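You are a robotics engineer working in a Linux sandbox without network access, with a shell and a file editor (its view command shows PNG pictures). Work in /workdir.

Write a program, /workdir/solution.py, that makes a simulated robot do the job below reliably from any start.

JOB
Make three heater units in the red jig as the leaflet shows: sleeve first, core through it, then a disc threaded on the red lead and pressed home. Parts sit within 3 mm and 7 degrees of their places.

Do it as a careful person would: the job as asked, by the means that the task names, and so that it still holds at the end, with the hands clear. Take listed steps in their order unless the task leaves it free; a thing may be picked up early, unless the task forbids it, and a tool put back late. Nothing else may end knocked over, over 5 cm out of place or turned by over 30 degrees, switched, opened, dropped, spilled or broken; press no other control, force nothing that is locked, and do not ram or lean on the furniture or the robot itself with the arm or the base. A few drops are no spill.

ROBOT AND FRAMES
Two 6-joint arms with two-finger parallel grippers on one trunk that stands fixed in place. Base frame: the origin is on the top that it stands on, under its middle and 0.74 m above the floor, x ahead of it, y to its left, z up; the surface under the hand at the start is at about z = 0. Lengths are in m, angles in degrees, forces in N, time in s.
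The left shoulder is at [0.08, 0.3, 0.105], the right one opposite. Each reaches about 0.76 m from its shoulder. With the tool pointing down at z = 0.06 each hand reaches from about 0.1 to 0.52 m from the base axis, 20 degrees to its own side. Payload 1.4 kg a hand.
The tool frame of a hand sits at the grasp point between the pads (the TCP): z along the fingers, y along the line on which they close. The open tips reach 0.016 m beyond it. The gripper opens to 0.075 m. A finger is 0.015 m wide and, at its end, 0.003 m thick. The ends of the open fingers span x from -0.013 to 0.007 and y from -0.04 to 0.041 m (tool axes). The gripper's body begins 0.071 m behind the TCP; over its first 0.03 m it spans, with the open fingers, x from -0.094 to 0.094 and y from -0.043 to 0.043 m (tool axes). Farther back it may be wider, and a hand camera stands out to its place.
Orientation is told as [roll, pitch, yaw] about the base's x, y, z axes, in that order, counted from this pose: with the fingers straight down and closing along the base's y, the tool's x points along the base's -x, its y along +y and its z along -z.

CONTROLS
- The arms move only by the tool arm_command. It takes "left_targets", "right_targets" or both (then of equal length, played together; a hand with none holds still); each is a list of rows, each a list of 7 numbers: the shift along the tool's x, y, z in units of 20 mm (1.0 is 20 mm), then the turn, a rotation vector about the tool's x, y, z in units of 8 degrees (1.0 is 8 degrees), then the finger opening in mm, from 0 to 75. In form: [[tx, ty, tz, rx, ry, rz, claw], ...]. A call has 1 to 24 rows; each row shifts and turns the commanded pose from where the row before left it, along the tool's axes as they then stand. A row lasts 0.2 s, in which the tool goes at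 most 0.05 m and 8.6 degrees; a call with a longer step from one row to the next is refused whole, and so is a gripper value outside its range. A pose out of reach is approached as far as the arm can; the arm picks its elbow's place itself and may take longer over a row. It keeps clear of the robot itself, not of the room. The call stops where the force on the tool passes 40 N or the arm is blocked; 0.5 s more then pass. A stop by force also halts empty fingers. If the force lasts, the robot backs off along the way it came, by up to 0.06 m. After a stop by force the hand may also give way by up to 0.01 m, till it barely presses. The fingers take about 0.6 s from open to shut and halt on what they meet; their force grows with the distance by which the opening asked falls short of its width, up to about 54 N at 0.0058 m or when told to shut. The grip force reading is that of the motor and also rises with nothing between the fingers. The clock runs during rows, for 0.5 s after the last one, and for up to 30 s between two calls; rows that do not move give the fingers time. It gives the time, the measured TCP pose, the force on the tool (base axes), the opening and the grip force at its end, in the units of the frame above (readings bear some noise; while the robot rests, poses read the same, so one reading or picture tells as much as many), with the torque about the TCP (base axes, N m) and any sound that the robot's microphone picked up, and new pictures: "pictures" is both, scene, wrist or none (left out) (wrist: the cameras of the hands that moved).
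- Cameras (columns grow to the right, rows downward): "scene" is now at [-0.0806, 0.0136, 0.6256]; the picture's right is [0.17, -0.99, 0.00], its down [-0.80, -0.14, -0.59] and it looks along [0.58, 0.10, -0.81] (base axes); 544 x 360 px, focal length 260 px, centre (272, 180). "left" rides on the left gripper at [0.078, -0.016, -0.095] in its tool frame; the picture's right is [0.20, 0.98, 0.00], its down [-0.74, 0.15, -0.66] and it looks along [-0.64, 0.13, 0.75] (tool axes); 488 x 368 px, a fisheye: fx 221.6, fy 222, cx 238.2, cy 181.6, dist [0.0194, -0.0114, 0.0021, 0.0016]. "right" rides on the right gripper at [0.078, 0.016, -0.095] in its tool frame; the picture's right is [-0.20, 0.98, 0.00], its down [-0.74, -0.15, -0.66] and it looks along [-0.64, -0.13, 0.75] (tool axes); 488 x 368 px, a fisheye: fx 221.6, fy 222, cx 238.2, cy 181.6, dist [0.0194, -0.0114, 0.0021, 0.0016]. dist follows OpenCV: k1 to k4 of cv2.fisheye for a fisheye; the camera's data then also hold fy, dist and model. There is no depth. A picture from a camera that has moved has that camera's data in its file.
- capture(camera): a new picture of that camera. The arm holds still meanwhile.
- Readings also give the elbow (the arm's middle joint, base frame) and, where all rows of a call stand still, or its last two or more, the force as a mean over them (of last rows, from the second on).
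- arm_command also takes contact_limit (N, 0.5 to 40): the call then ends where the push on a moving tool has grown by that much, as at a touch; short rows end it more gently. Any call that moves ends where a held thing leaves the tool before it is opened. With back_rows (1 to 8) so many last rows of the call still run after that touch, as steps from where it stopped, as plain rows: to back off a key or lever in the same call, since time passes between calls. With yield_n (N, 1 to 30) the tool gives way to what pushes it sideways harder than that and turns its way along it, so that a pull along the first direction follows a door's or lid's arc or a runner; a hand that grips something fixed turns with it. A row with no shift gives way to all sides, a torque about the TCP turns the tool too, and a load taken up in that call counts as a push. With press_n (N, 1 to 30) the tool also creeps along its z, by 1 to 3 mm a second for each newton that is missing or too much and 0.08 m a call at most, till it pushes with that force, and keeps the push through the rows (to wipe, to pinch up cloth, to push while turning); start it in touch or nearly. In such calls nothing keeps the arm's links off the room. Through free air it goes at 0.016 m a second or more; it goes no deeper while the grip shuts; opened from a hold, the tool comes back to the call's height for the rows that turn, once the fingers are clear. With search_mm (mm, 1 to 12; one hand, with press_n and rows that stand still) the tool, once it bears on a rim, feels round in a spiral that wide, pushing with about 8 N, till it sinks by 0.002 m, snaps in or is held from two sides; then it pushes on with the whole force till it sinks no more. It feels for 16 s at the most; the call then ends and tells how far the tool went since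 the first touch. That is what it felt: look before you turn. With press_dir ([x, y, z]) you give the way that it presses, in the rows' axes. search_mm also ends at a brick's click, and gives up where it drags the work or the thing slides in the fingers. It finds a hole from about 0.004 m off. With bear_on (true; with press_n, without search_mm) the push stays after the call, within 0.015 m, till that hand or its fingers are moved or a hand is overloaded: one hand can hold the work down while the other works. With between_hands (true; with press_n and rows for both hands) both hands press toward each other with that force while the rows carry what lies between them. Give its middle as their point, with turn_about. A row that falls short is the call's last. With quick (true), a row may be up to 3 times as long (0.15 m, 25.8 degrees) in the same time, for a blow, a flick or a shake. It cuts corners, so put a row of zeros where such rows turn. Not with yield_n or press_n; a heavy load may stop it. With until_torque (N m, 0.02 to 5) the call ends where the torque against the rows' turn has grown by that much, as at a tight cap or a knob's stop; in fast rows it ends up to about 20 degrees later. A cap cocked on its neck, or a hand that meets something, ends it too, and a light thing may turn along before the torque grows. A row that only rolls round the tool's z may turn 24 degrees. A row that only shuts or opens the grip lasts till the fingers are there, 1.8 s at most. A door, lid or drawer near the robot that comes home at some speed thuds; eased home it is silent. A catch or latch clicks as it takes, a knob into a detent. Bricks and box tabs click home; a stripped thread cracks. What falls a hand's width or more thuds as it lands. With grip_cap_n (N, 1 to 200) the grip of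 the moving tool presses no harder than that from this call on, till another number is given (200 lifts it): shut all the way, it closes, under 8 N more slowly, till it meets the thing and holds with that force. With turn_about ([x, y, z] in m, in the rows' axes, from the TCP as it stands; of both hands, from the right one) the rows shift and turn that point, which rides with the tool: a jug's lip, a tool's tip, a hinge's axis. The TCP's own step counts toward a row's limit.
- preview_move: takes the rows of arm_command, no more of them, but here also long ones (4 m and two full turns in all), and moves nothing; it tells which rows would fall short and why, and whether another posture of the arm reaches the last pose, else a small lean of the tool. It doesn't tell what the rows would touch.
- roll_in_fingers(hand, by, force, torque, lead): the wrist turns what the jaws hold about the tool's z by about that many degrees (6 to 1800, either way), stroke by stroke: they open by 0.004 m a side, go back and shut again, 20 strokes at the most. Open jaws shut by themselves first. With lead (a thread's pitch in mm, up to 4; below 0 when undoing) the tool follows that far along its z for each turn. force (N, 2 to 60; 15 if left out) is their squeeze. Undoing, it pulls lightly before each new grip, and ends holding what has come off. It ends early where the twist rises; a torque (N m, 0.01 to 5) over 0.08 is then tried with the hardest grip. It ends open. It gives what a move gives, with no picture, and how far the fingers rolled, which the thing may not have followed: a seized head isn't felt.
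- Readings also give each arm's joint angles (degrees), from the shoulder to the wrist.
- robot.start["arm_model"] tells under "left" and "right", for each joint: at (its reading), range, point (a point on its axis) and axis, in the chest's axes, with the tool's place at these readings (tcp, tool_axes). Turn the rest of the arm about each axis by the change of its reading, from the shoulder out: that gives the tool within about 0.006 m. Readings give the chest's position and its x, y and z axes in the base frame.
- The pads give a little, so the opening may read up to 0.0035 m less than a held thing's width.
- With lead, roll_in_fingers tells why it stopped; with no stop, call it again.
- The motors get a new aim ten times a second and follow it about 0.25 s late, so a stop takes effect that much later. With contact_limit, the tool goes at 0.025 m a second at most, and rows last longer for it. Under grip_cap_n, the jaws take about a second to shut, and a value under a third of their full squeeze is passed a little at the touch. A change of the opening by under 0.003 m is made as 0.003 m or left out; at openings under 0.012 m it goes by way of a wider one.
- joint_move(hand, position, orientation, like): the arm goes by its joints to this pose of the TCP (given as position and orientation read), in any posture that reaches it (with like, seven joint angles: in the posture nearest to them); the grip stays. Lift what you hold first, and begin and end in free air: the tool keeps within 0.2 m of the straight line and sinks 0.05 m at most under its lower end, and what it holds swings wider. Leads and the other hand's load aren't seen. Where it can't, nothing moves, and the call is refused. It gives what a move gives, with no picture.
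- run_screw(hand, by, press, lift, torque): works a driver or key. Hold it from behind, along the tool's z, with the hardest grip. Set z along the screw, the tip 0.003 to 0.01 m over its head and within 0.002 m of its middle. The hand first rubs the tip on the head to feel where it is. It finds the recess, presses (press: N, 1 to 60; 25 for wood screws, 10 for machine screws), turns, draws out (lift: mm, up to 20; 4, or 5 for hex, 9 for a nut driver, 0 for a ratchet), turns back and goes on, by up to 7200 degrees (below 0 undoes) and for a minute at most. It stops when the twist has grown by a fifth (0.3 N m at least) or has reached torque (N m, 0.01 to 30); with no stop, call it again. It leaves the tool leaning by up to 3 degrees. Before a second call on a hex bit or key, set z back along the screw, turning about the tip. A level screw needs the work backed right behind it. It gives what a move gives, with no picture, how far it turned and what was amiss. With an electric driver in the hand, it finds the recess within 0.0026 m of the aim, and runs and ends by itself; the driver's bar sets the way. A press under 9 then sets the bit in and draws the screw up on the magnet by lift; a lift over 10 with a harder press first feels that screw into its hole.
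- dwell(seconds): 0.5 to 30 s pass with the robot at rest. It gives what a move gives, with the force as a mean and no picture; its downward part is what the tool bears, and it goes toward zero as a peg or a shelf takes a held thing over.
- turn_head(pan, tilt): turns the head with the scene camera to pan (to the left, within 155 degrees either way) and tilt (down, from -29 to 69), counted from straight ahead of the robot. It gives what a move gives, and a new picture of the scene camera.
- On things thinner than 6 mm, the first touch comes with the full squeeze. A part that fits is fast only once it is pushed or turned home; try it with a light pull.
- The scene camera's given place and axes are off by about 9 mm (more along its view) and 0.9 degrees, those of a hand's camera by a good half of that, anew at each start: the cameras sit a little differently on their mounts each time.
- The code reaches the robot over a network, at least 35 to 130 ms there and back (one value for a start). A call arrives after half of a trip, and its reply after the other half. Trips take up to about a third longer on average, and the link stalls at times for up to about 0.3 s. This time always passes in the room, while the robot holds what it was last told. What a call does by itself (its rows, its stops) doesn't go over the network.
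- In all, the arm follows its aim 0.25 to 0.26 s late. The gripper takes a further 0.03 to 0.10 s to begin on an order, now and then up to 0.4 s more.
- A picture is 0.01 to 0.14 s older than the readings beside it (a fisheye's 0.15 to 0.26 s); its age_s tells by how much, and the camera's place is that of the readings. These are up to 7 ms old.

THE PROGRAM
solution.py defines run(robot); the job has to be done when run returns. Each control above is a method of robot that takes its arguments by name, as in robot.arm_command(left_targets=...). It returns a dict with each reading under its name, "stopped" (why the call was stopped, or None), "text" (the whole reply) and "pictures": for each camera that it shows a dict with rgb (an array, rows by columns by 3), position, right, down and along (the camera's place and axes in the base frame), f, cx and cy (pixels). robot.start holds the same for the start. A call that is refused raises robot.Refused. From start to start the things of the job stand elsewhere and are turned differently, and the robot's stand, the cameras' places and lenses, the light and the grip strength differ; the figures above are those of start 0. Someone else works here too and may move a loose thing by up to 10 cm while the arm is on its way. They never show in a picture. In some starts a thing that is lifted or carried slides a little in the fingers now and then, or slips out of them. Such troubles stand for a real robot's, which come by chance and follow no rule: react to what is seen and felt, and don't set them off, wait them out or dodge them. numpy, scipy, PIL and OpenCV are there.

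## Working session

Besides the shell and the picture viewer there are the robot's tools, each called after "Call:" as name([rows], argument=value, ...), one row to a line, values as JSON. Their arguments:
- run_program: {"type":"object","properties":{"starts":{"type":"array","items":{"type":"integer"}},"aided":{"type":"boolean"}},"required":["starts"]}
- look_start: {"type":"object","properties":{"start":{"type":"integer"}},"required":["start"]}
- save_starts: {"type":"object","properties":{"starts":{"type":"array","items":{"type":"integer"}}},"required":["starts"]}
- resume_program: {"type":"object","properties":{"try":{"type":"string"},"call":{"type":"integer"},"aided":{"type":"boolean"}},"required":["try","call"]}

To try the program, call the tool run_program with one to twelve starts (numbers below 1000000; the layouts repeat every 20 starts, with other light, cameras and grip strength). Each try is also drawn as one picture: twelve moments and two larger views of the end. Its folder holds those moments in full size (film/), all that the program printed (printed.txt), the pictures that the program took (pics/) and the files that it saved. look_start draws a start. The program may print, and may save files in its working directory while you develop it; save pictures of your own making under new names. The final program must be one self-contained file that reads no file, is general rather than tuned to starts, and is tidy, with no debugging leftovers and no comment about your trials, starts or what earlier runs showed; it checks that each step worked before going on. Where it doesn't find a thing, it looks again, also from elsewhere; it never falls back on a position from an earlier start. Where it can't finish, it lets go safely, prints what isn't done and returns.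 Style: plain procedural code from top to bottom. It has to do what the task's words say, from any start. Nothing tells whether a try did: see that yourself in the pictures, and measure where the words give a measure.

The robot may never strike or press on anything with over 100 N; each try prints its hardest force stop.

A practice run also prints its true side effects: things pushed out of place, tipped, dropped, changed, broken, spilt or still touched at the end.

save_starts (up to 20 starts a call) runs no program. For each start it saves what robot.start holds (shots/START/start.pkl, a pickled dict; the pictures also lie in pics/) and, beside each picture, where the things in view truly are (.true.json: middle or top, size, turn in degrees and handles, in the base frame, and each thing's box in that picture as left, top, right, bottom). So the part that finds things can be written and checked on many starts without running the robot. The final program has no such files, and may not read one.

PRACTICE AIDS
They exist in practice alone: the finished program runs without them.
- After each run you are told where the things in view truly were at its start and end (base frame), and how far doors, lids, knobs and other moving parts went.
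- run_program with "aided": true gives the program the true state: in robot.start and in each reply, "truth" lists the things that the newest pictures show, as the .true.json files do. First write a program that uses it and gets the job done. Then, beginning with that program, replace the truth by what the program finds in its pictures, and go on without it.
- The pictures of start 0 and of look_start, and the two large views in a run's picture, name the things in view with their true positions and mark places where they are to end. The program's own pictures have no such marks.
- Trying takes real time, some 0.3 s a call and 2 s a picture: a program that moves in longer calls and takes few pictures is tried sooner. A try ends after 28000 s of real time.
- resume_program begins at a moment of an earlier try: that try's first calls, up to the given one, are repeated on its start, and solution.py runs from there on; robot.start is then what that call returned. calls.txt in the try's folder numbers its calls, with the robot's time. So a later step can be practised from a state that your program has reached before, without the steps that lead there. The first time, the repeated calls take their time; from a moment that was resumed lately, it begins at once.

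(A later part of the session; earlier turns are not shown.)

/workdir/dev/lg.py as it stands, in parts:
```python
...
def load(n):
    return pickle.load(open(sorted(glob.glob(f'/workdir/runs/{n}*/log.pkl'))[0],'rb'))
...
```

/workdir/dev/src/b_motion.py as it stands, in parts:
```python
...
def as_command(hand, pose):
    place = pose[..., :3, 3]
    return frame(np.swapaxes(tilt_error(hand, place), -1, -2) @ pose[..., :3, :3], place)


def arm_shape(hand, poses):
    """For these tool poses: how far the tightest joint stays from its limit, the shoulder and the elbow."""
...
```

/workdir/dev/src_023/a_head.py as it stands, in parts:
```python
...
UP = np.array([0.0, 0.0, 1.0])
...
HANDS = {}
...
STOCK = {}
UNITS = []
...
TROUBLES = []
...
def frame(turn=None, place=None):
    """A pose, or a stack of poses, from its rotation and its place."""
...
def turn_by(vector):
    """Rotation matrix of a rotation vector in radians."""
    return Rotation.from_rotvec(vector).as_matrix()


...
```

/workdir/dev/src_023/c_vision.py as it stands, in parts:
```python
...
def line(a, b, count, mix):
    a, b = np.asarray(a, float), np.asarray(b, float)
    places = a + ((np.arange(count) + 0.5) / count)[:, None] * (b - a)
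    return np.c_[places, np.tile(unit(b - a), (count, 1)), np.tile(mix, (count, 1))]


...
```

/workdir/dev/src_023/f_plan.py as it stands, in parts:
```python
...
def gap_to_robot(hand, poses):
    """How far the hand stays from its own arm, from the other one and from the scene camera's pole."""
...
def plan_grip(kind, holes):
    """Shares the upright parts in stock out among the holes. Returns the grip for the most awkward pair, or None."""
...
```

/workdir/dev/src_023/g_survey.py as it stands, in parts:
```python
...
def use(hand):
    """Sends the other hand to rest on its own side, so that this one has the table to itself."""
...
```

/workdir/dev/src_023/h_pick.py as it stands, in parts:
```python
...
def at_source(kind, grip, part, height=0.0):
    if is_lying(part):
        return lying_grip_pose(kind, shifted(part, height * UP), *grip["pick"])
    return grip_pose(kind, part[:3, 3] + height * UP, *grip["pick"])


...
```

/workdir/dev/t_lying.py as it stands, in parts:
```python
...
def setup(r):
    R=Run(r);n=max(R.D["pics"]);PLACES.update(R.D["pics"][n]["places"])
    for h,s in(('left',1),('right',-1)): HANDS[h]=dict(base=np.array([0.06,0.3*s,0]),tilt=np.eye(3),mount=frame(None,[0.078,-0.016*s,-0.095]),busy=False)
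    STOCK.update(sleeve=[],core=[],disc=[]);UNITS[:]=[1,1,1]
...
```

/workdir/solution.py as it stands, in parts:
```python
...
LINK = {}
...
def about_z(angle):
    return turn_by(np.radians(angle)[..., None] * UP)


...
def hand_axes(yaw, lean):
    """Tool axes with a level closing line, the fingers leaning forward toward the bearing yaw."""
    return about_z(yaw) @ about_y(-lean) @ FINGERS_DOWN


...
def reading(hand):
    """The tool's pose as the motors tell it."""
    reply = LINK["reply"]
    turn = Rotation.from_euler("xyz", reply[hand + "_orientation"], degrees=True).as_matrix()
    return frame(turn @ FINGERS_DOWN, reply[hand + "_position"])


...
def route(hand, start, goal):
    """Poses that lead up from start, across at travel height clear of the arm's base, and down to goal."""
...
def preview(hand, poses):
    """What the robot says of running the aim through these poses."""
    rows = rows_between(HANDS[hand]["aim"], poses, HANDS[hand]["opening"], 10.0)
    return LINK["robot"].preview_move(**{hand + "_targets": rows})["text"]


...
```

```bash
cd /workdir/dev; cat src/e_parts.py; python show.py 023_start265 3 1.0 0 561 564 566
```

```text
# ---------------------------------------------------------------- the parts' outlines
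# A part's frame lies at its lower end, with z along its axis.

def tube(eye, radius, low, high, count, mix, ends):
    """Silhouette of an upright cylinder seen from above, with its lower and upper ends or without."""
    facing = bearing(eye)
    parts = [flanks(eye, radius, low + 0.5 * MM, high - 0.5 * MM, count, mix)]
    count = int(5 + 1500 * radius)
    if "lower" in ends:
        parts.append(arc(radius, low, facing - 65, facing + 65, count, mix))
    if "upper" in ends:
        parts.append(arc(radius, high, facing + 105, facing + 255, count, mix))
    return np.vstack(parts)


def sleeve_shape(sunk):
    def shape(view, eye):
        facing = bearing(eye)
        if view.get("over") == "jig":
            return np.vstack([tube(eye, SLEEVE_RADIUS, sunk, SLEEVE_LENGTH, 10, -REDDER, []),
                              arc(2.5 * MM, SLEEVE_LENGTH - 0.3 * MM, facing + 135, facing + 225, 9, -REDDER)])
        return np.vstack([tube(eye, SLEEVE_RADIUS, sunk, SLEEVE_LENGTH, 8, PALER, ["upper"]),
                          arc(SLEEVE_RADIUS, SLEEVE_LENGTH, facing - 60, facing + 60, 7, PALER)])
    return shape


def collar_outline(eye):
    corners = CORNERS * COLLAR_WIDTH / 2
    low, high = PIN_LENGTH * UP, (PIN_LENGTH + COLLAR_HEIGHT) * UP
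    ahead = np.roll(corners, -1, axis=0)
    facing = (unit(eye - low - corners) * unit(corners + ahead)).sum(axis=1)
    parts = []
    for k, (a, b) in enumerate(zip(corners, ahead)):
        inset = 0.1 * (b - a)
        if not 0 < facing[k] < 0.25:
            parts.append(line(a + inset + high, b - inset + high, 6, PALER))
        if facing[k] > 0:
            parts.append(line(a + inset + low, b - inset + low, 6, ANY_CHANGE))
        if (facing[k] > 0) != (facing[k - 3] > 0):
            parts.append(line(*((b + low, b + high) if facing[k] > 0 else (b + high, b + low)), 5, ANY_CHANGE))
    return np.vstack(parts)


def core_shape(sunk):
    def shape(view, eye):
        parts = [collar_outline(eye),
                 tube(eye, LEAD_RADIUS, PIN_LENGTH + COLLAR_HEIGHT + 6 * MM, LEAD_END, 12, REDDER, []),
                 arc(0.3 * MM, LEAD_END, bearing(eye) + 150, bearing(eye) + 210, 4, REDDER)]
        if sunk < PIN_LENGTH - 10 * MM:
            parts.append(tube(eye, PIN_RADIUS, max(sunk, 4 * MM), PIN_LENGTH - 5 * MM, 10, ANY_CHANGE, []))
        return np.vstack(parts)
    return shape


def disc_shape(sunk):
    def shape(view, eye):
        facing = bearing(eye)
        return np.vstack([tube(eye, DISC_RADIUS, sunk, DISC_HEIGHT, 3, ANY_CHANGE, ["lower", "upper"]),
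                          arc(DISC_RADIUS, DISC_HEIGHT, facing - 65, facing + 65, 16, BRIGHTER)])
    return shape


def end_shape(kind):
    """The lower end of a sleeve or core against the red jig. Blur makes it look a little short."""
    sizes = {"sleeve": (3.0, 1.5, 14.0, 2.5, 0.3), "core": (1.65, 4.0, 22.0, 0.5, 1.4)}
    radius, low, high, blunt, short = MM * np.array(sizes[kind])

    def shape(view, eye):
        return np.vstack([flanks(eye, radius, low, high, 8, -REDDER),
                          arc(blunt, short, bearing(eye) - 45, bearing(eye) + 45, 8, -REDDER)])
    return shape


def see_lean(view, kind, part, likely):
    """The angle by which a held part leans about its lower end, from the edges that show between the fingers."""
    eye = apply(inverse(part), view["eye"][:3, 3])
    if kind == "sleeve":
        outline = arc(SLEEVE_RADIUS, SLEEVE_LENGTH, bearing(eye) + 140, bearing(eye) + 220, 8, -PALER)
    else:
        near, across = np.array([np.sign(eye[0]) * COLLAR_WIDTH / 2, 0, 0]), np.array([0, 3 * MM, 0])
        edges = PIN_LENGTH * UP + near, (PIN_LENGTH + COLLAR_HEIGHT) * UP - near
        outline = np.vstack([line(edge - across, edge + across, 7, ANY_CHANGE) for edge in edges])
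    angles = np.r_[0.0, np.arange(-30, 30.1, 0.5)]
    unmasked = dict(view, clear=np.ones_like(view["clear"]), slopes={})
    scores = rough_scores(unmasked, part @ frame(about_y(angles)), outline, 0.8, 4.0)
    return angles[np.argmax(scores - 0.02 * (angles - likely) ** 2)]


def see_part(view, kind, guess, doubt, sunk=0.0, pivot=0.0):
    """Fits a part that stands this deep in its hole and may tip about a point this high on it."""
    shape = {"sleeve": sleeve_shape, "core": core_shape, "disc": disc_shape}[kind](sunk)
    raised = lambda view, eye: shape(view, eye + pivot * UP) - np.r_[pivot * UP, np.zeros(6)]
    blurs = (4, 2, 1.5, 1) if doubt[:3].max() > 2 * MM else (2, 1.5, 1)
    pose, report = fit([view], raised, guess @ frame(None, pivot * UP), doubt, blurs=blurs)
    return pose @ frame(None, -pivot * UP), report


def spot_discs(view, centre, span, height):
    """Discs that lie near centre, with their lower faces at about this height."""
    white, places = plan_view(view, colour_maps(view)["white"], height + DISC_HEIGHT, centre, span, 2 * MM)
    radius = np.hypot(*np.mgrid[-12:13, -12:13]) * 2 * MM
    inner, ring = radius < DISC_RADIUS - 2 * MM, (radius > DISC_RADIUS + 5 * MM) & (radius < 0.024)
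    scores = cv2.filter2D(white, -1, inner / inner.sum() - ring / ring.sum())
    discs = []
    for place in places[(scores == ndimage.maximum_filter(scores, 13)) & (scores > 0.4)]:
        if any(np.linalg.norm((place - disc[:3, 3])[:2]) < 0.018 for disc in discs):
            continue
        pose, report = see_part(view, "disc", frame(None, place - DISC_HEIGHT * UP), spread((4, 4, 2.5), 1))
        if report["share"] > 0.65 and report["seen"] > 0.6:
            discs.append(pose)
    return discs


# ---------------------------------------------------------------- parts that have fallen

# Spots along a loose part that differ from their surroundings: the spot's distance in mm from the part's
# middle, how far lengthwise and to both sides the surroundings lie, and whether it is paler (0) or redder (1).
MARKS = {
    "sleeve": [(at, 0, 5.5, 0) for at in range(-13, 14, 5)] + [(-13, -6, 1.5, 0), (13, 6, 1.5, 0)] * 2,
    "core": ([(at, 0, 4.5, 0) for at in range(-43, -10, 8)] + [(at, 0, 3, 1) for at in range(12, 31, 6)]
             + [(-2.5, 0, 7.5, 0), (2.5, 0, 7.5, 0), (-2.5, -5, 3.5, 0), (2.5, 5, 3.5, 0)]),
}


def outside(name, points):
    """How far these points lie beyond the block's edge, seen from above."""
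    return (np.abs(apply(inverse(PLACES[name]), points))[..., :2] - np.array(BLOCKS[name][:2]) / 2).max(-1)


def floor_on(name):
    return FLOOR if name == "tray" else BLOCKS[name][3]


def ground(points):
    """The height of what a loose part at these points would rest on."""
    return np.max([(outside(name, points) < 0) * floor_on(name) for name in BLOCKS], axis=0)


def is_lying(pose):
    return abs(pose[2, 2]) < 0.5


def loose_pose(kind, feet, yaw=None):
    """Poses of a part that rests with its middle over these points: lying toward the bearing yaw, or standing."""
    if yaw is None:
        return frame(about_z(0 * feet[..., 0]), feet)
    turn = about_z(yaw + 0 * feet[..., 0]) @ about_y(90.0)
    return frame(turn, feet + KINDS[kind]["width"] / 2 * UP - KINDS[kind]["middle"] * turn[..., 2])


def middle_of(kind, pose):
    return pose[..., :3, 3] + KINDS[kind]["middle"] * pose[..., :3, 2]


def foot_of(kind, pose):
    """The point under the middle of a loose part, on what it rests on."""
    return middle_of(kind, pose) - KINDS[kind]["width"] / 2 * UP if is_lying(pose) else pose[:3, 3]


def loose_scores(view, kind, poses):
    """How much the picture looks like a loose sleeve or core at each of these poses (up to 1)."""
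    if "tints" not in view:
        soft = cv2.GaussianBlur(view["image"], (0, 0), 0.7)
        pale = soft.min(-1) * (1 - colour_maps(view)["tray"])
        view["tints"] = np.dstack([pale, soft[..., 0] - soft[..., 1], view["clear"]]).astype(np.float32)
    at, lengthwise, sideways, redder = np.array(MARKS[kind]).T[..., None]
    poses = (inverse(view["eye"]) @ poses)[:, None]
    middles, axes = middle_of(kind, poses), poses[..., :3, 2]
    side = unit(np.cross(axes, middles))
    spots, beyond = middles + MM * at * axes, MM * lengthwise * unit(np.cross(middles, side))
    own, left, right = (sample(view["tints"], to_pixels(view, points)) for points in (
        spots, spots + beyond + MM * sideways * side, spots + beyond - MM * sideways * side))
    contrast = (own - np.maximum(left, right)) * own[..., 2:]
    contrast = np.where(redder[:, 0], contrast[..., 1], contrast[..., 0]) - 0.2 * np.abs(left - right)[..., 1]
    return (contrast / (np.abs(contrast) + 10)).mean(axis=1)


def points_round(centre, span):
    cell = np.clip(span / 30, 0.5 * MM, 1.5 * MM)
    return centre + np.mgrid[-span:span:cell, -span:span:cell, 0:1].reshape(3, -1).T


def spot_loose(view, kind, feet, yaws):
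    """The sleeves or cores that rest on any of these points at any of these yaws, best first, each with a score."""
    pale = view["rgb"].min(-1)
    odd = (pale.astype(np.float32) - cv2.medianBlur(pale, 41)) * view["clear"]
    pixels = pixels_of(view, np.eye(4), middle_of(kind, loose_pose(kind, feet, yaws[0])))
    feet = feet[ndimage.map_coordinates(odd, pixels.T[::-1], order=1) > 6][:30000]
    scores = np.array([loose_scores(view, kind, loose_pose(kind, feet, yaw)) for yaw in yaws if len(feet)])
    found = []
    while scores.size and scores.max() > 0.4:
        turn, at = np.unravel_index(scores.argmax(), scores.shape)
        found.append((loose_pose(kind, feet[at], yaws[turn]), scores.max()))
        scores[:, np.linalg.norm((feet - feet[at])[:, :2], axis=1) < 0.02] = 0
    return found


def refind(view, kind, part, doubt):
    """A loose part's pose in a new picture, or None. doubt tells in mm how far off the old pose may be."""
    foot, span = foot_of(kind, part), 2 * doubt[0] * MM
    if kind != "disc":
        yaws = bearing(part[:3, 2]) + np.arange(-15, 15.1, 1.5) if is_lying(part) else [None]
        return next((pose for pose, _ in spot_loose(view, kind, points_round(foot, span + 3 * MM), yaws)), None)
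    if span > 0.01:
        discs = [disc for disc in spot_discs(view, foot, 2 * span, foot[2]) if apart(disc, part) < span]
        return min(discs, key=lambda disc: apart(disc, part), default=None)
    pose, report = see_part(view, kind, frame(None, foot), spread(doubt, 0.6))
    return pose if report["share"] > 0.5 else None
```

View /workdir/v/a.png

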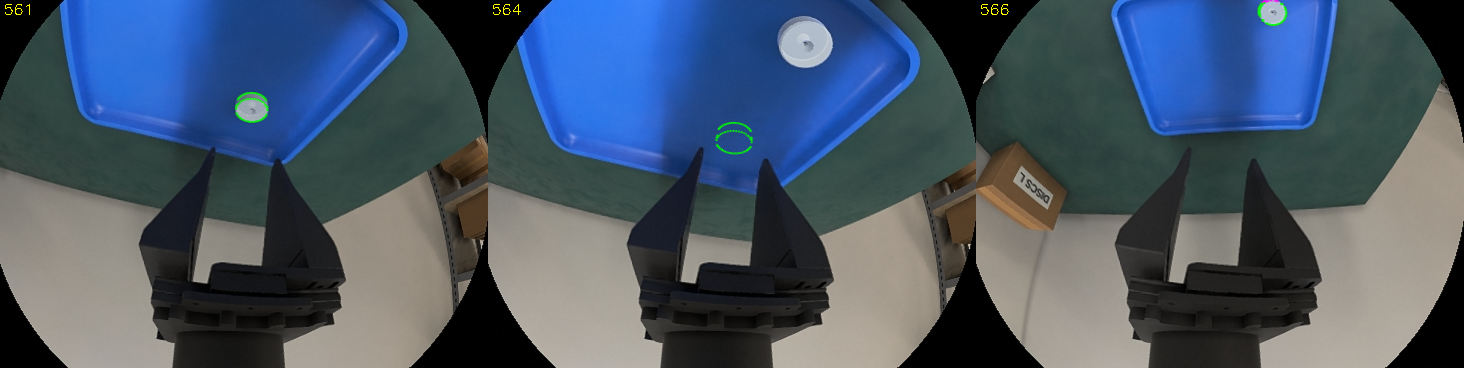

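```bash
cd /workdir/dev; cat t_lying.py | head -40; grep -E "^ *566 " /workdir/runs/023_start265/log.txt | grep PREVIEW | cut -c1-700 | head -3; tail -15 /workdir/runs/023_start265/calls.txt | cut -c1-200; cat debug.py | head -120
```

```text
from t_over import *
import sys,time
def setup(r):
    R=Run(r);n=max(R.D["pics"]);PLACES.update(R.D["pics"][n]["places"])
    for h,s in(('left',1),('right',-1)): HANDS[h]=dict(base=np.array([0.06,0.3*s,0]),tilt=np.eye(3),mount=frame(None,[0.078,-0.016*s,-0.095]),busy=False)
    STOCK.update(sleeve=[],core=[],disc=[]);UNITS[:]=[1,1,1]
rng=np.random.default_rng(0)
if __name__=='__main__':
  for r in sys.argv[1:]:
    setup(r);jig=PLACES['jig'][:3,3];s=r[4:]
    for kind in('sleeve','core'):
        lay=[]
        for hole in range(3):
            p=jig+rng.uniform(0,1)*(PLACES[kind+' holder'][:3,3]-jig)+rng.normal(0,0.03,3);p[2]=ground(p)
            part=loose_pose(kind,p,rng.uniform(0,360));UNITS[:]=[1+(kind=='core')]*3;UNITS[hole]-=1
            g=plan_lying(kind,[hole],part)
            if g is None: lay.append('-');continue
            if 'hole' in g: lay.append('R%.0f'%g['cost']);continue
            tool=at_source(kind,g,part);held=between_pads(kind,inverse(tool)@part)
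            t=time.time();name,spot,pose=place_to_lay(kind,g,held,[hole]);t=time.time()-t
            new=shifted(pose,np.r_[apply(PLACES[name],spot)[:2],floor_on(name)])@held
            q=plan_lying(kind,[hole],new)
            lay.append('%s%.0f>%s %s'%(g['hand'][0],g['cost'],name[0],'-' if q is None else ('R' if 'hole' in q else 's')+q['hand'][0]+'%.0f'%q['cost']))
        s+=' | '+', '.join(lay)
    print(s,'%.1fs'%t)
566 603.7   PREVIEW left hand would fall short: row 15, 16 (row 15: the arm would meet the robot's body; short by 0.009 m and 0.0 degrees; no clear posture reac
566 603.7   PREVIEW left hand would fall short: row 15, 16 (row 15: the arm would meet the robot's body; short by 0.009 m and 0.0 degrees; no clear posture reac
566 603.7   PREVIEW left hand would fall short: row 15, 16 (row 15: the arm would meet the robot's body; short by 0.012 m and 0.0 degrees; no clear posture reac
621 604.4 s preview_move
622 604.5 s preview_move
623 604.6 s preview_move
624 604.7 s preview_move
625 604.7 s preview_move
626 604.9 s preview_move
627 604.9 s preview_move
628 605.0 s preview_move
629 605.1 s preview_move
630 605.2 s preview_move
631 605.2 s preview_move
632 605.3 s preview_move
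633 605.4 s preview_move
634 605.5 s preview_move
635 609.4 s arm_command


# ================================================================ DEBUG
import os, pickle, time, traceback, sys
np.set_printoptions(precision=2, suppress=True, linewidth=250)
_D = dict(depth=0, calls=0, fits=[], pics={}, out=None, t=0.0, pic=None)
def _f(x):
    if isinstance(x, np.ndarray) and x.shape == (4, 4):
        z = x[:3, 2]
        return '<%.1f %.1f %.1f|y%.1f z%.1f,%.1f>' % (*x[:3, 3] * 1e3, bearing(x[:3, 0]), *np.degrees(np.arcsin(np.clip(z[:2], -1, 1))))
    if isinstance(x, dict):
        if 'rgb' in x: return 'pic%s' % x.get('n')
        return '{' + ' '.join('%s:%s' % (k, _f(v)) for k, v in x.items() if k != 'doubt') + '}'
    if isinstance(x, (list, tuple)): return '[' + ' '.join(map(_f, x[:8])) + ']'
    if isinstance(x, (float, np.floating)): return '%.4g' % x
    if callable(x): return x.__qualname__.split('.')[0]
    return str(x)
def say(*a):
    _D['out'].write('%3d %5.1f %s%s\n' % (_D['calls'], _D['t'], '  ' * _D['depth'], ' '.join(map(_f, a)))); _D['out'].flush()
class _Robot:
    def __init__(s, r): s.r = r; s.start = r.start; s.Refused = r.Refused
    def __getattr__(s, n):
        def call(**k):
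            r = getattr(s.r, n)(**k)
            if n != 'preview_move': _D['calls'] += 1; _D['t'] = r.get('time', _D['t'])
            elif 'every row' not in r['text']: say('PREVIEW', r['text'][:140])
            if n == 'capture': r['pictures'][k['camera']]['n'] = _D['calls']; c = _D.setdefault('caps', {}); c[_D['calls']] = len(c)
            if n not in ('capture', 'preview_move'):
                extra = [l for l in r['text'].split('\n') if not l.startswith(('left_', 'right_', 'left joints allow', 'right joints allow', 'time', 'chest', 'head', 'truth'))]
                extra = ' '.join(extra).strip()
                if extra or r.get('stopped'): say('!!', n, r.get('stopped'), extra[:400])
                if VERBOSE:
                    h = 'left' if 'left_targets' in k else 'right'
                    say('.', h, len(k.get(h + '_targets', [])), 'lag', (np.array(r[h + '_position']) - HANDS[h]['aim'][:3, 3]) * 1e3, r[h + '_force'], r[h + '_opening'], r[h + '_grip_force'])
            if 'truth' in r: _D.setdefault('truth', {})[_D['calls']] = r['truth']
            return r
        return call
def _trace(name):
    f = globals()[name]
    def g(*a, **k):
        say('>', name, *a); _D['depth'] += 1
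        try: r = f(*a, **k)
        finally: _D['depth'] -= 1
        if r is not None: say('<', name, r)
        return r
    globals()[name] = g
_fit = fit
def fit(views, shape, guess, doubt, *a, **k):
    pose, rep = _fit(views, shape, guess, doubt, *a, **k)
    v = views[0]
    o = shape(v, apply(inverse(pose), v['eye'][:3, 3])); px, n, seen = outline_pixels(v, pose, o)
    _D.setdefault('poses', []).append((v.get('n'), _D.get('kind'), guess, pose, rep['share']))
    _D['fits'].append((v.get('n'), _f(shape), px.astype(np.float32), seen, rep['share']))
    st = step_of(inverse(guess) @ pose)
    say('fit', v, _D.pop('kind', None) or shape, 'step', st[:3] * 1e3, np.degrees(st[3:]), 'sh %.2f seen %.2f sw %.2f sc %.0f' % (rep['share'], rep['seen'], rep['swell'], rep['score']))
    return pose, rep
_see = see_part
def see_part(view, kind, *a, **k):
    _D['kind'] = kind
    return _see(view, kind, *a, **k)
_sight = sight_block
def sight_block(hand, view, name, *a, **k):
    r = _sight(hand, view, name, *a, **k)
    _D['pics'][view['n']].update(eye=view['eye'], tool=view['tool'], places=dict(PLACES), over=view.get('over'))
    return r
_look = look
def look(hand):
    v = _look(hand)
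    _D['pics'][v['n']] = dict({k: x for k, x in v.items() if k not in ('image', 'slopes', 'rgb', 'clear')}, hand=hand, opening=LINK['reply'][hand + '_opening'], places=dict(PLACES))
    return v
VERBOSE = True
_held = see_held_disc
def see_held_disc(view, held):
    r = _held(view, held); d = inverse(held) @ r
    say('HOLD disc', 'd', d[:3, 3] * 1e3, np.degrees(step_of(d)[3:]), TRUE('disc', view))
    return r
def TRUE(kind, view=None):
    n = max(_D['pics']); tool = _D['pics'][n]['tool']; ts = [t for t in _D.get('truth', {}).get(n, []) if t['name'].endswith(kind)]
    if not ts: return ''
    t = min(ts, key=lambda t: np.linalg.norm(np.array(t['centre']) - tool[:3, 3]))
    return 'true %s z%d tilt %d' % (np.round(np.array(t['centre'][:2]) * 1e3), round(t['foot_top_z'][0] * 1e3), t['tilt'])
_chk = feel_held
def feel_held(kind, grip, held, mouth):
    r = _chk(kind, grip, held, mouth); d = inverse(held) @ r
    say('HOLD', kind, 'd', d[:3, 3] * 1e3, np.degrees(step_of(d)[3:]), 'mouth', mouth * 1e3, TRUE(kind))
    return r
_ins = insert
def insert(kind, grip, held, mouth, offset):
    r = _ins(kind, grip, held, mouth, offset)
    say('INSERT', kind, 'offset', offset * 1e3, 'above seat %.1f' % ((r - KINDS[kind]['seat']) * 1e3), 'set', grip['set'], 'miss', (apply(tool_pose(grip['hand']), held[:3, 3]) - apply(PLACES['jig'], mouth))[:2] * 1e3, 'F', force_on(grip['hand']), TRUE(kind))
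    return r
_spot = spot_block
def spot_block(view, name, *a, **k):
    r = _spot(view, name, *a, **k)
    if 'dist' not in view or a[1] > 0.1: say('spot', name, r)
    return r
for _n in 'find_mount survey take_stock choose_grip pick set_in press_home is_seated find_stray lay_down press_loose_disc'.split():
    if _n in globals(): _trace(_n)
_strays = spot_strays
def spot_strays(hand, kind, place, turn):
    r = _strays(hand, kind, place, turn)
    say('STRAYS', hand, kind, place * 1e3, turn, *['%s%s%.2f' % (np.round(foot_of(kind, p) * 1e3).astype(int), 'y%d ' % bearing(p[:3, 2]) if is_lying(p) else 'up ', s) for p, s in sorted(r, key=lambda m: -m[1])[:4]])
    return r
_refind = refind
def refind(view, kind, part, doubt):
    r = _refind(view, kind, part, doubt)
    if kind != 'disc': say('REFIND', view, kind, doubt[0], 'None' if r is None else '%s yaw %.1f score %.2f' % ((foot_of(kind, r) - foot_of(kind, part)) * 1e3, bearing(r[:3, 2]), loose_scores(view, kind, r[None])[0]))
    return r
_run = run
def run(robot):
    _D['out'] = open('log.txt', 'w'); t = time.process_time()
    try: _run(_Robot(robot))
    except Exception:
        say(traceback.format_exc()); print(traceback.format_exc()[-1200:])
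    finally:
        say('END', PLACES, [np.degrees(Rotation.from_matrix(h['tilt']).as_rotvec()) for h in HANDS.values()])
        print('calls', _D['calls'], 'time', _D['t'], 'cpu %.0f' % (time.process_time() - t))
        pickle.dump({k: _D.get(k) for k in ('fits', 'pics', 'truth', 'caps', 'poses')}, open('dbg.pkl', 'wb'))
```

```bash
cd /workdir/dev; cat > t_near.py <<'EOF'
from t_lying import *
setup('023_start265')
HANDS['left']['tilt']=turn_by(np.radians([-4.1,-4.33,0.13]));HANDS['left']['busy']=True
UNITS[:]=[3,3,2]
d=frame(None,[0.072,0.440,0.004])
R=Run('023_start265')
print([ (n,k,np.round(p[:3,3]*1e3)) for n,k,g,p,s in R.D['poses'] if n>=561])
d=[p for n,k,g,p,s in R.D['poses'] if n==566][0]
STOCK['disc']=[frame(None,d[:3,3]-0*UP)]
for _ in range(8):
    g=plan_grip('disc',[2]);p=at_source('disc',g,g['source'])
    a=as_command('left',p)
    print(g['cost'].round(1),g['pick'],g['set'],'room',arm_shape('left',a)[0].round(1),'gap',gap_to_robot('left',np.array([p,a])).round(3))
    TROUBLES.append(('left',p))
EOF
python t_near.py; ls
```

```text
[(561, 'disc', array([ 77., 512.,  -0.])), (564, 'disc', array([ 77., 512.,  -0.])), (566, 'disc', array([ 72., 426.,   3.]))]
24.4 (np.float64(120.0), 5) (np.float64(-29.99530618453882), 5) room 26.8 gap [0.02 0.02]
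29.4 (np.float64(120.0), 5) (np.float64(-29.99530618453882), 5) room 26.8 gap [0.02 0.02]
34.4 (np.float64(120.0), 5) (np.float64(-29.99530618453882), 5) room 26.8 gap [0.02 0.02]
37.6 (np.float64(-10.0), 25) (np.float64(0.004693815461180861), 25) room 14.3 gap [0.02 0.02]
38.1 (np.float64(150.0), 5) (np.float64(-29.99530618453882), 5) room 25.5 gap [0.02 0.03]
39.1 (np.float64(-180.0), 15) (np.float64(0.004693815461180861), 15) room 16.1 gap [0.02 0.02]
39.4 (np.float64(120.0), 5) (np.float64(-29.99530618453882), 5) room 26.8 gap [0.02 0.02]
39.5 (np.float64(20.0), 5) (np.float64(-29.99530618453882), 5) room 25.6 gap [0.03 0.03]
base0.py
build.sh
crop.py
debug.py
e1.py
e2.py
e3.py
ed1.py
feel.py
fing.pkl
fing.py
heldset.py
holds.py
jig1.pkl
jig1.py
kin.py
layouts.pkl
lg.py
lg.sh
lr.sh
mont.py
moved.py
moved2.py
off.py
scene1.py
show.py
sm.sh
sm2.sh
src
src_013
src_016
src_018
src_020
src_023
steps.py
sub.py
t1.py
t_304.py
t_aim.py
t_bel.py
t_dims.py
t_force.py
t_hole.py
t_lead.py
t_loose.py
t_loose2.py
t_lying.py
t_miss.py
t_mount.py
t_near.py
t_over.py
t_parts.py
t_plan.py
t_probe.py
t_probe2.py
t_rect.py
t_slant.py
t_st2.py
t_stray.py
t_tilt.py
t_tilt2.py
t_tip.py
t_top.py
t_touch.py
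t_views.py
th.py
tq.py
tr.py
vis0.py
x1.py
x2.py
x3.py
x_drop.py
x_slip.py
```

```bash
cd /workdir/dev; cat build.sh; python - <<'EOF'
import pickle,numpy as np
D=pickle.load(open('/workdir/runs/023_start265/dbg.pkl','rb'))
for n in (558,560,561,562,563,564,565,566):
    print(n,[(t['name'],np.round(np.array(t['centre'])*1e3)) for t in D['truth'].get(n,[]) if 'disc' in t['name'] and t['centre'][1]>0.4 or 'tray' in t['name']])
EOF
cat > x_prev.py <<'EOF'

def run(robot):
    import pickle
    LINK.update(robot=robot, reply=robot.start, heard="")
    rng = np.random.default_rng(int(abs(robot.start["left_position"][0]) * 1e6))
    for hand, side in (("left", 1), ("right", -1)):
        HANDS[hand] = {"base": np.array([0.06, 0.3 * side, 0.0]), "aim": reading(hand), "busy": True,
                       "opening": 0.04, "tilt": np.eye(3), "lag": np.zeros(3),
                       "mount": frame(None, [0.078, -0.016 * side, -0.095])}
    data = []
    for k in range(700):
        hand = "left" if k % 4 else "right"
        side = 1 if hand == "left" else -1
        while True:
            b, r, z = side * rng.uniform(-115, 125), rng.uniform(0.085, 0.19), rng.uniform(0.005, 0.07)
            yaw, lean = b + rng.uniform(-125, 125), rng.uniform(-35, 40)
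            pose = frame(hand_axes(yaw, lean), HANDS[hand]["base"] + about_z(b) @ [r, 0, 0] + z * UP)
            room, gap = arm_shape(hand, pose)[0], gap_to_robot(hand, pose[None])[0]
            if room > 2 and -0.015 < gap < 0.05:
                break
        poses = route(hand, HANDS[hand]["aim"], pose)[:-1] + [pose]
        data.append((hand, b, r, z, yaw - b, lean, pose, room, gap, preview(hand, poses), poses))
    pickle.dump(data, open("prev.pkl", "wb"))
EOF
./build.sh x_prev.py; tail -30 ../solution.py | head -5
```

```text
#!/bin/bash
# build.sh [extra files...]
cd /workdir/dev
python3 - "$@" <<'P'
import sys,glob,re
t=''
for f in sorted(glob.glob('src/*.py'))+sys.argv[1:]:
    t+=open(f).read().strip('\n')+'\n\n\n'
t=t.rstrip('\n')+'\n'
compile(t,'solution.py','exec');open('/workdir/solution.py','w').write(t);print(len(t.splitlines()),'lines')
P
558 [('shallow disc tray', array([102., 504.,   8.]))]
560 [('shallow disc tray', array([102., 504.,   8.]))]
561 [('large disc', array([ 58., 534.,   8.])), ('shallow disc tray', array([102., 504.,   8.]))]
562 [('large disc', array([ 57., 460.,   8.])), ('shallow disc tray', array([102., 504.,   8.]))]
563 [('large disc', array([ 57., 451.,   8.])), ('shallow disc tray', array([102., 504.,   8.]))]
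564 [('large disc', array([ 57., 451.,   8.])), ('shallow disc tray', array([102., 504.,   8.]))]
565 [('large disc', array([ 57., 451.,   8.])), ('shallow disc tray', array([102., 504.,   8.]))]
566 [('large disc', array([ 57., 451.,   8.])), ('shallow disc tray', array([102., 504.,   8.]))]
1623 lines
    try:
        make_units()
    except robot.Refused as refusal:
        print("The robot refused to go on:", refusal)
    for hole, count in enumerate(UNITS):
```

Call:
run_program(starts=[265,143], aided=true)

```text
start 265: the program ran to its end; ended at 37 s after 700 calls; force stops 0; side effects: none; picture: runs/024_start265/film.png
truly, at the start (base frame, m): large core middle [0.365, 0.132, 0.047], turned -107.0 degrees; large core middle [0.354, 0.081, 0.047], turned -98.0 degrees; large core middle [0.347, 0.029, 0.047], turned -89.0 degrees; leaflet middle [0.52, 0.219, 0.133], turned -89.0 degrees; small carton middle [0.557, -0.17, 0.04], turned -93.0 degrees; core holder middle [0.355, 0.08, 0.013], turned -100.0 degrees; shallow disc tray middle [0.102, 0.504, 0.008], turned -91.0 degrees; small carton middle [0.547, 0.65, 0.05], turned -86.0 degrees; sleeve holder middle [0.103, 0.012, 0.008], turned -102.0 degrees
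truly, at the end (base frame, m): large core middle [0.365, 0.132, 0.047], turned -107.0 degrees; large core middle [0.354, 0.081, 0.047], turned -98.0 degrees; large core middle [0.347, 0.029, 0.047], turned -89.0 degrees; leaflet middle [0.52, 0.219, 0.133], turned -89.0 degrees; small carton middle [0.557, -0.17, 0.04], turned -93.0 degrees; core holder middle [0.355, 0.08, 0.013], turned -100.0 degrees; shallow disc tray middle [0.102, 0.504, 0.008], turned -91.0 degrees; small carton middle [0.547, 0.65, 0.05], turned -86.0 degrees; sleeve holder middle [0.103, 0.012, 0.008], turned -102.0 degrees

start 143: the program ran to its end; ended at 97 s after 700 calls; force stops 0; side effects: none; picture: runs/024_start143/film.png
truly, at the start (base frame, m): large core middle [0.375, 0.111, 0.047], turned -122.0 degrees; large core middle [0.351, 0.065, 0.047], turned -113.0 degrees; large core middle [0.331, 0.017, 0.047], turned -104.0 degrees; large disc middle [0.236, 0.41, 0.008], turned -117.0 degrees; large disc middle [0.244, 0.34, 0.008], turned -117.0 degrees; large disc middle [0.314, 0.359, 0.008], turned -117.0 degrees; shallow disc tray middle [0.263, 0.365, 0.008], turned -115.0 degrees; leaflet middle [0.531, 0.153, 0.133], turned -89.0 degrees; small carton middle [0.557, -0.22, 0.04], turned -93.0 degrees; core holder middle [0.352, 0.064, 0.013], turned -115.0 degrees; small carton middle [0.547, 0.6, 0.05], turned -86.0 degrees; sleeve holder middle [0.098, -0.108, 0.008], turned -86.0 degrees
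truly, at the end (base frame, m): large core middle [0.375, 0.111, 0.047], turned -122.0 degrees; large core middle [0.351, 0.065, 0.047], turned -113.0 degrees; large core middle [0.331, 0.017, 0.047], turned -104.0 degrees; large disc middle [0.236, 0.41, 0.008], turned -117.0 degrees; large disc middle [0.244, 0.34, 0.008], turned -117.0 degrees; large disc middle [0.314, 0.359, 0.008], turned -117.0 degrees; shallow disc tray middle [0.263, 0.365, 0.008], turned -115.0 degrees; leaflet middle [0.531, 0.153, 0.133], turned -89.0 degrees; small carton middle [0.557, -0.22, 0.04], turned -93.0 degrees; core holder middle [0.352, 0.064, 0.013], turned -115.0 degrees; small carton middle [0.547, 0.6, 0.05], turned -86.0 degrees; sleeve holder middle [0.098, -0.108, 0.008], turned -86.0 degrees
```

```bash
cd /workdir/dev; cat > t_prev.py <<'EOF'
from t_over import *
import pickle,re,collections
data=sum([pickle.load(open(f'/workdir/runs/024_start{s}/prev.pkl','rb')) for s in(265,143)],[])
for h,s in(('left',1),('right',-1)): HANDS[h]=dict(base=np.array([0.06,0.3*s,0]),tilt=np.eye(3),mount=frame(None,[0.078,-0.016*s,-0.095]),busy=False)
def cls(t): return 'ok' if 'every row' in t else 'body' if "robot's body" in t else 'other'
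if __name__=='__main__':
    print(collections.Counter(cls(d[9]) for d in data))
    for t in [d[9] for d in data if cls(d[9])=='body'][:6]+[d[9] for d in data if cls(d[9])=='other'][:4]: print(t[:420])
    g=np.array([d[8] for d in data]);ok=np.array([cls(d[9])=='ok' for d in data])
    for a in np.arange(-.015,.05,.005): m=(g>=a)&(g<a+.005);print('%.3f'%a,m.sum(),'%.2f'%ok[m].mean())
    import matplotlib;matplotlib.use('Agg');import matplotlib.pyplot as P
    f,ax=P.subplots(2,4,figsize=(18,9))
    A=np.array([(d[1]*(1 if d[0]=='left' else -1),d[2],d[3],d[4]*(1 if d[0]=='left' else -1),d[5]) for d in data])
    for a,(lo,hi) in zip(ax.flat,[(.085,.105),(.105,.12),(.12,.13),(.13,.14),(.14,.15),(.15,.16),(.16,.175),(.175,.19)]):
        m=(A[:,1]>=lo)&(A[:,1]<hi);a.scatter(A[m,3],A[m,4],c=np.where(ok[m],'g','r'),s=8+600*(0.07-A[m,2]));a.set_title(str((lo,hi)))
    P.tight_layout();P.savefig('/workdir/v/a.png',dpi=75)
EOF
python t_prev.py
```

```text
Counter({'ok': 553, 'body': 476, 'other': 371})
left hand would fall short: row 15, 16 (row 15: the arm would meet the robot's body; short by 0.01 m and 1.0 degrees; no clear posture reaches the last pose from here)
left hand would fall short: row 16 (row 16: the arm would meet the robot's body; short by 0.029 m and 0.0 degrees; no clear posture reaches the last pose from here)
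left hand would fall short: row 13, 14, 15, 16 (row 13: the arm would meet the robot's body; short by 0.011 m and 4.0 degrees; no clear posture reaches the last pose from here)
left hand would fall short: row 16 (row 16: the arm would meet the robot's body; short by 0.017 m and 0.0 degrees; no clear posture reaches the last pose from here; it does with the tool turned by [-10.0, 6.0, -9.0] degrees about the base axes)
left hand would fall short: row 14, 15, 16 (row 14: the arm would meet the robot's body; short by 0.035 m and 8.0 degrees; no clear posture reaches the last pose from here)
left hand would fall short: row 15, 16 (row 15: the arm would meet the robot's body; short by 0.025 m and 0.0 degrees; no clear posture reaches the last pose from here)
left hand would fall short: row 12, 13, 14, 15, 16 (row 12: joint 4 at its end (1 is at the shoulder); short by 0.063 m and 39.0 degrees; no clear posture reaches the last pose from here; it does with the tool turned by [-14.0, -1.0, -6.0] degrees about the base axes)
right hand would fall short: row 12, 15, 16 (row 12: joint 4 at its end (1 is at the shoulder); short by 0.021 m and 8.0 degrees; no clear posture reaches the last pose from here; it does with the tool turned by [2.0, 14.0, 5.0] degrees about the base axes)
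left hand would fall short: row 12, 15, 16 (row 12: joint 4 at its end (1 is at the shoulder); short by 0.008 m and 3.0 degrees; no clear posture reaches the last pose from here)
left hand would fall short: row 12, 16 (row 12: joint 4 at its end (1 is at the shoulder); short by 0.028 m and 7.0 degrees; another posture of the arm reaches the last pose)
-0.015 93 0.01
-0.010 113 0.05
-0.005 125 0.09
0.000 97 0.24
0.005 104 0.36
0.010 119 0.32
0.015 108 0.32
0.020 113 0.50
0.025 111 0.56
0.030 112 0.58
0.035 98 0.62
0.040 97 0.76
0.045 110 0.76Traceback (most recent call last):
  File "/workdir/dev/t_prev.py", line 11, in <module>
    import matplotlib;matplotlib.use('Agg');import matplotlib.pyplot as P
    ^^^^^^^^^^^^^^^^^
ModuleNotFoundError: No module named 'matplotlib'
```

```bash
cd /workdir/dev; cat > t_prev2.py <<'EOF'
from t_prev import *
A=np.array([(d[1]*(1 if d[0]=='left' else -1),d[2],d[3],d[4]*(1 if d[0]=='left' else -1),d[5]) for d in data])
C=[cls(d[9]) for d in data]
img=np.full((2*330,4*400,3),255,np.uint8)
for k,(lo,hi) in enumerate([(.085,.105),(.105,.12),(.12,.13),(.13,.14),(.14,.15),(.15,.16),(.16,.175),(.175,.19)]):
    ox,oy=400*(k%4)+200,330*(k//4)+170
    cv2.putText(img,str((lo,hi)),(ox-60,oy-155),0,.5,(0,0,0));cv2.line(img,(ox-190,oy),(ox+190,oy),(200,200,200));cv2.line(img,(ox,oy-150),(ox,oy+140),(200,200,200))
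    for a,c in zip(A,C):
        if lo<=a[1]<hi: cv2.circle(img,(int(ox+a[3]*1.5),int(oy-a[4]*3.7)),int(2+80*(0.07-a[2])),{'ok':(0,170,0),'body':(0,0,255),'other':(255,150,0)}[c],-1)
cv2.imwrite('/workdir/v/a.png',img)
print(collections.Counter(re.sub(r'; short.*','',d[9].split('(',1)[1]) for d in data if cls(d[9])=='other').most_common(12))
EOF
python t_prev2.py
```

```text
[('row 12: joint 4 at its end (1 is at the shoulder)', 323), ('row 11: joint 4 at its end (1 is at the shoulder)', 33), ('row 12: joint 1 at its end (1 is at the shoulder)', 10), ('row 12: joint 1, 4 at its end (1 is at the shoulder)', 4), ('row 11: joint 1 at its end (1 is at the shoulder)', 1)]
```

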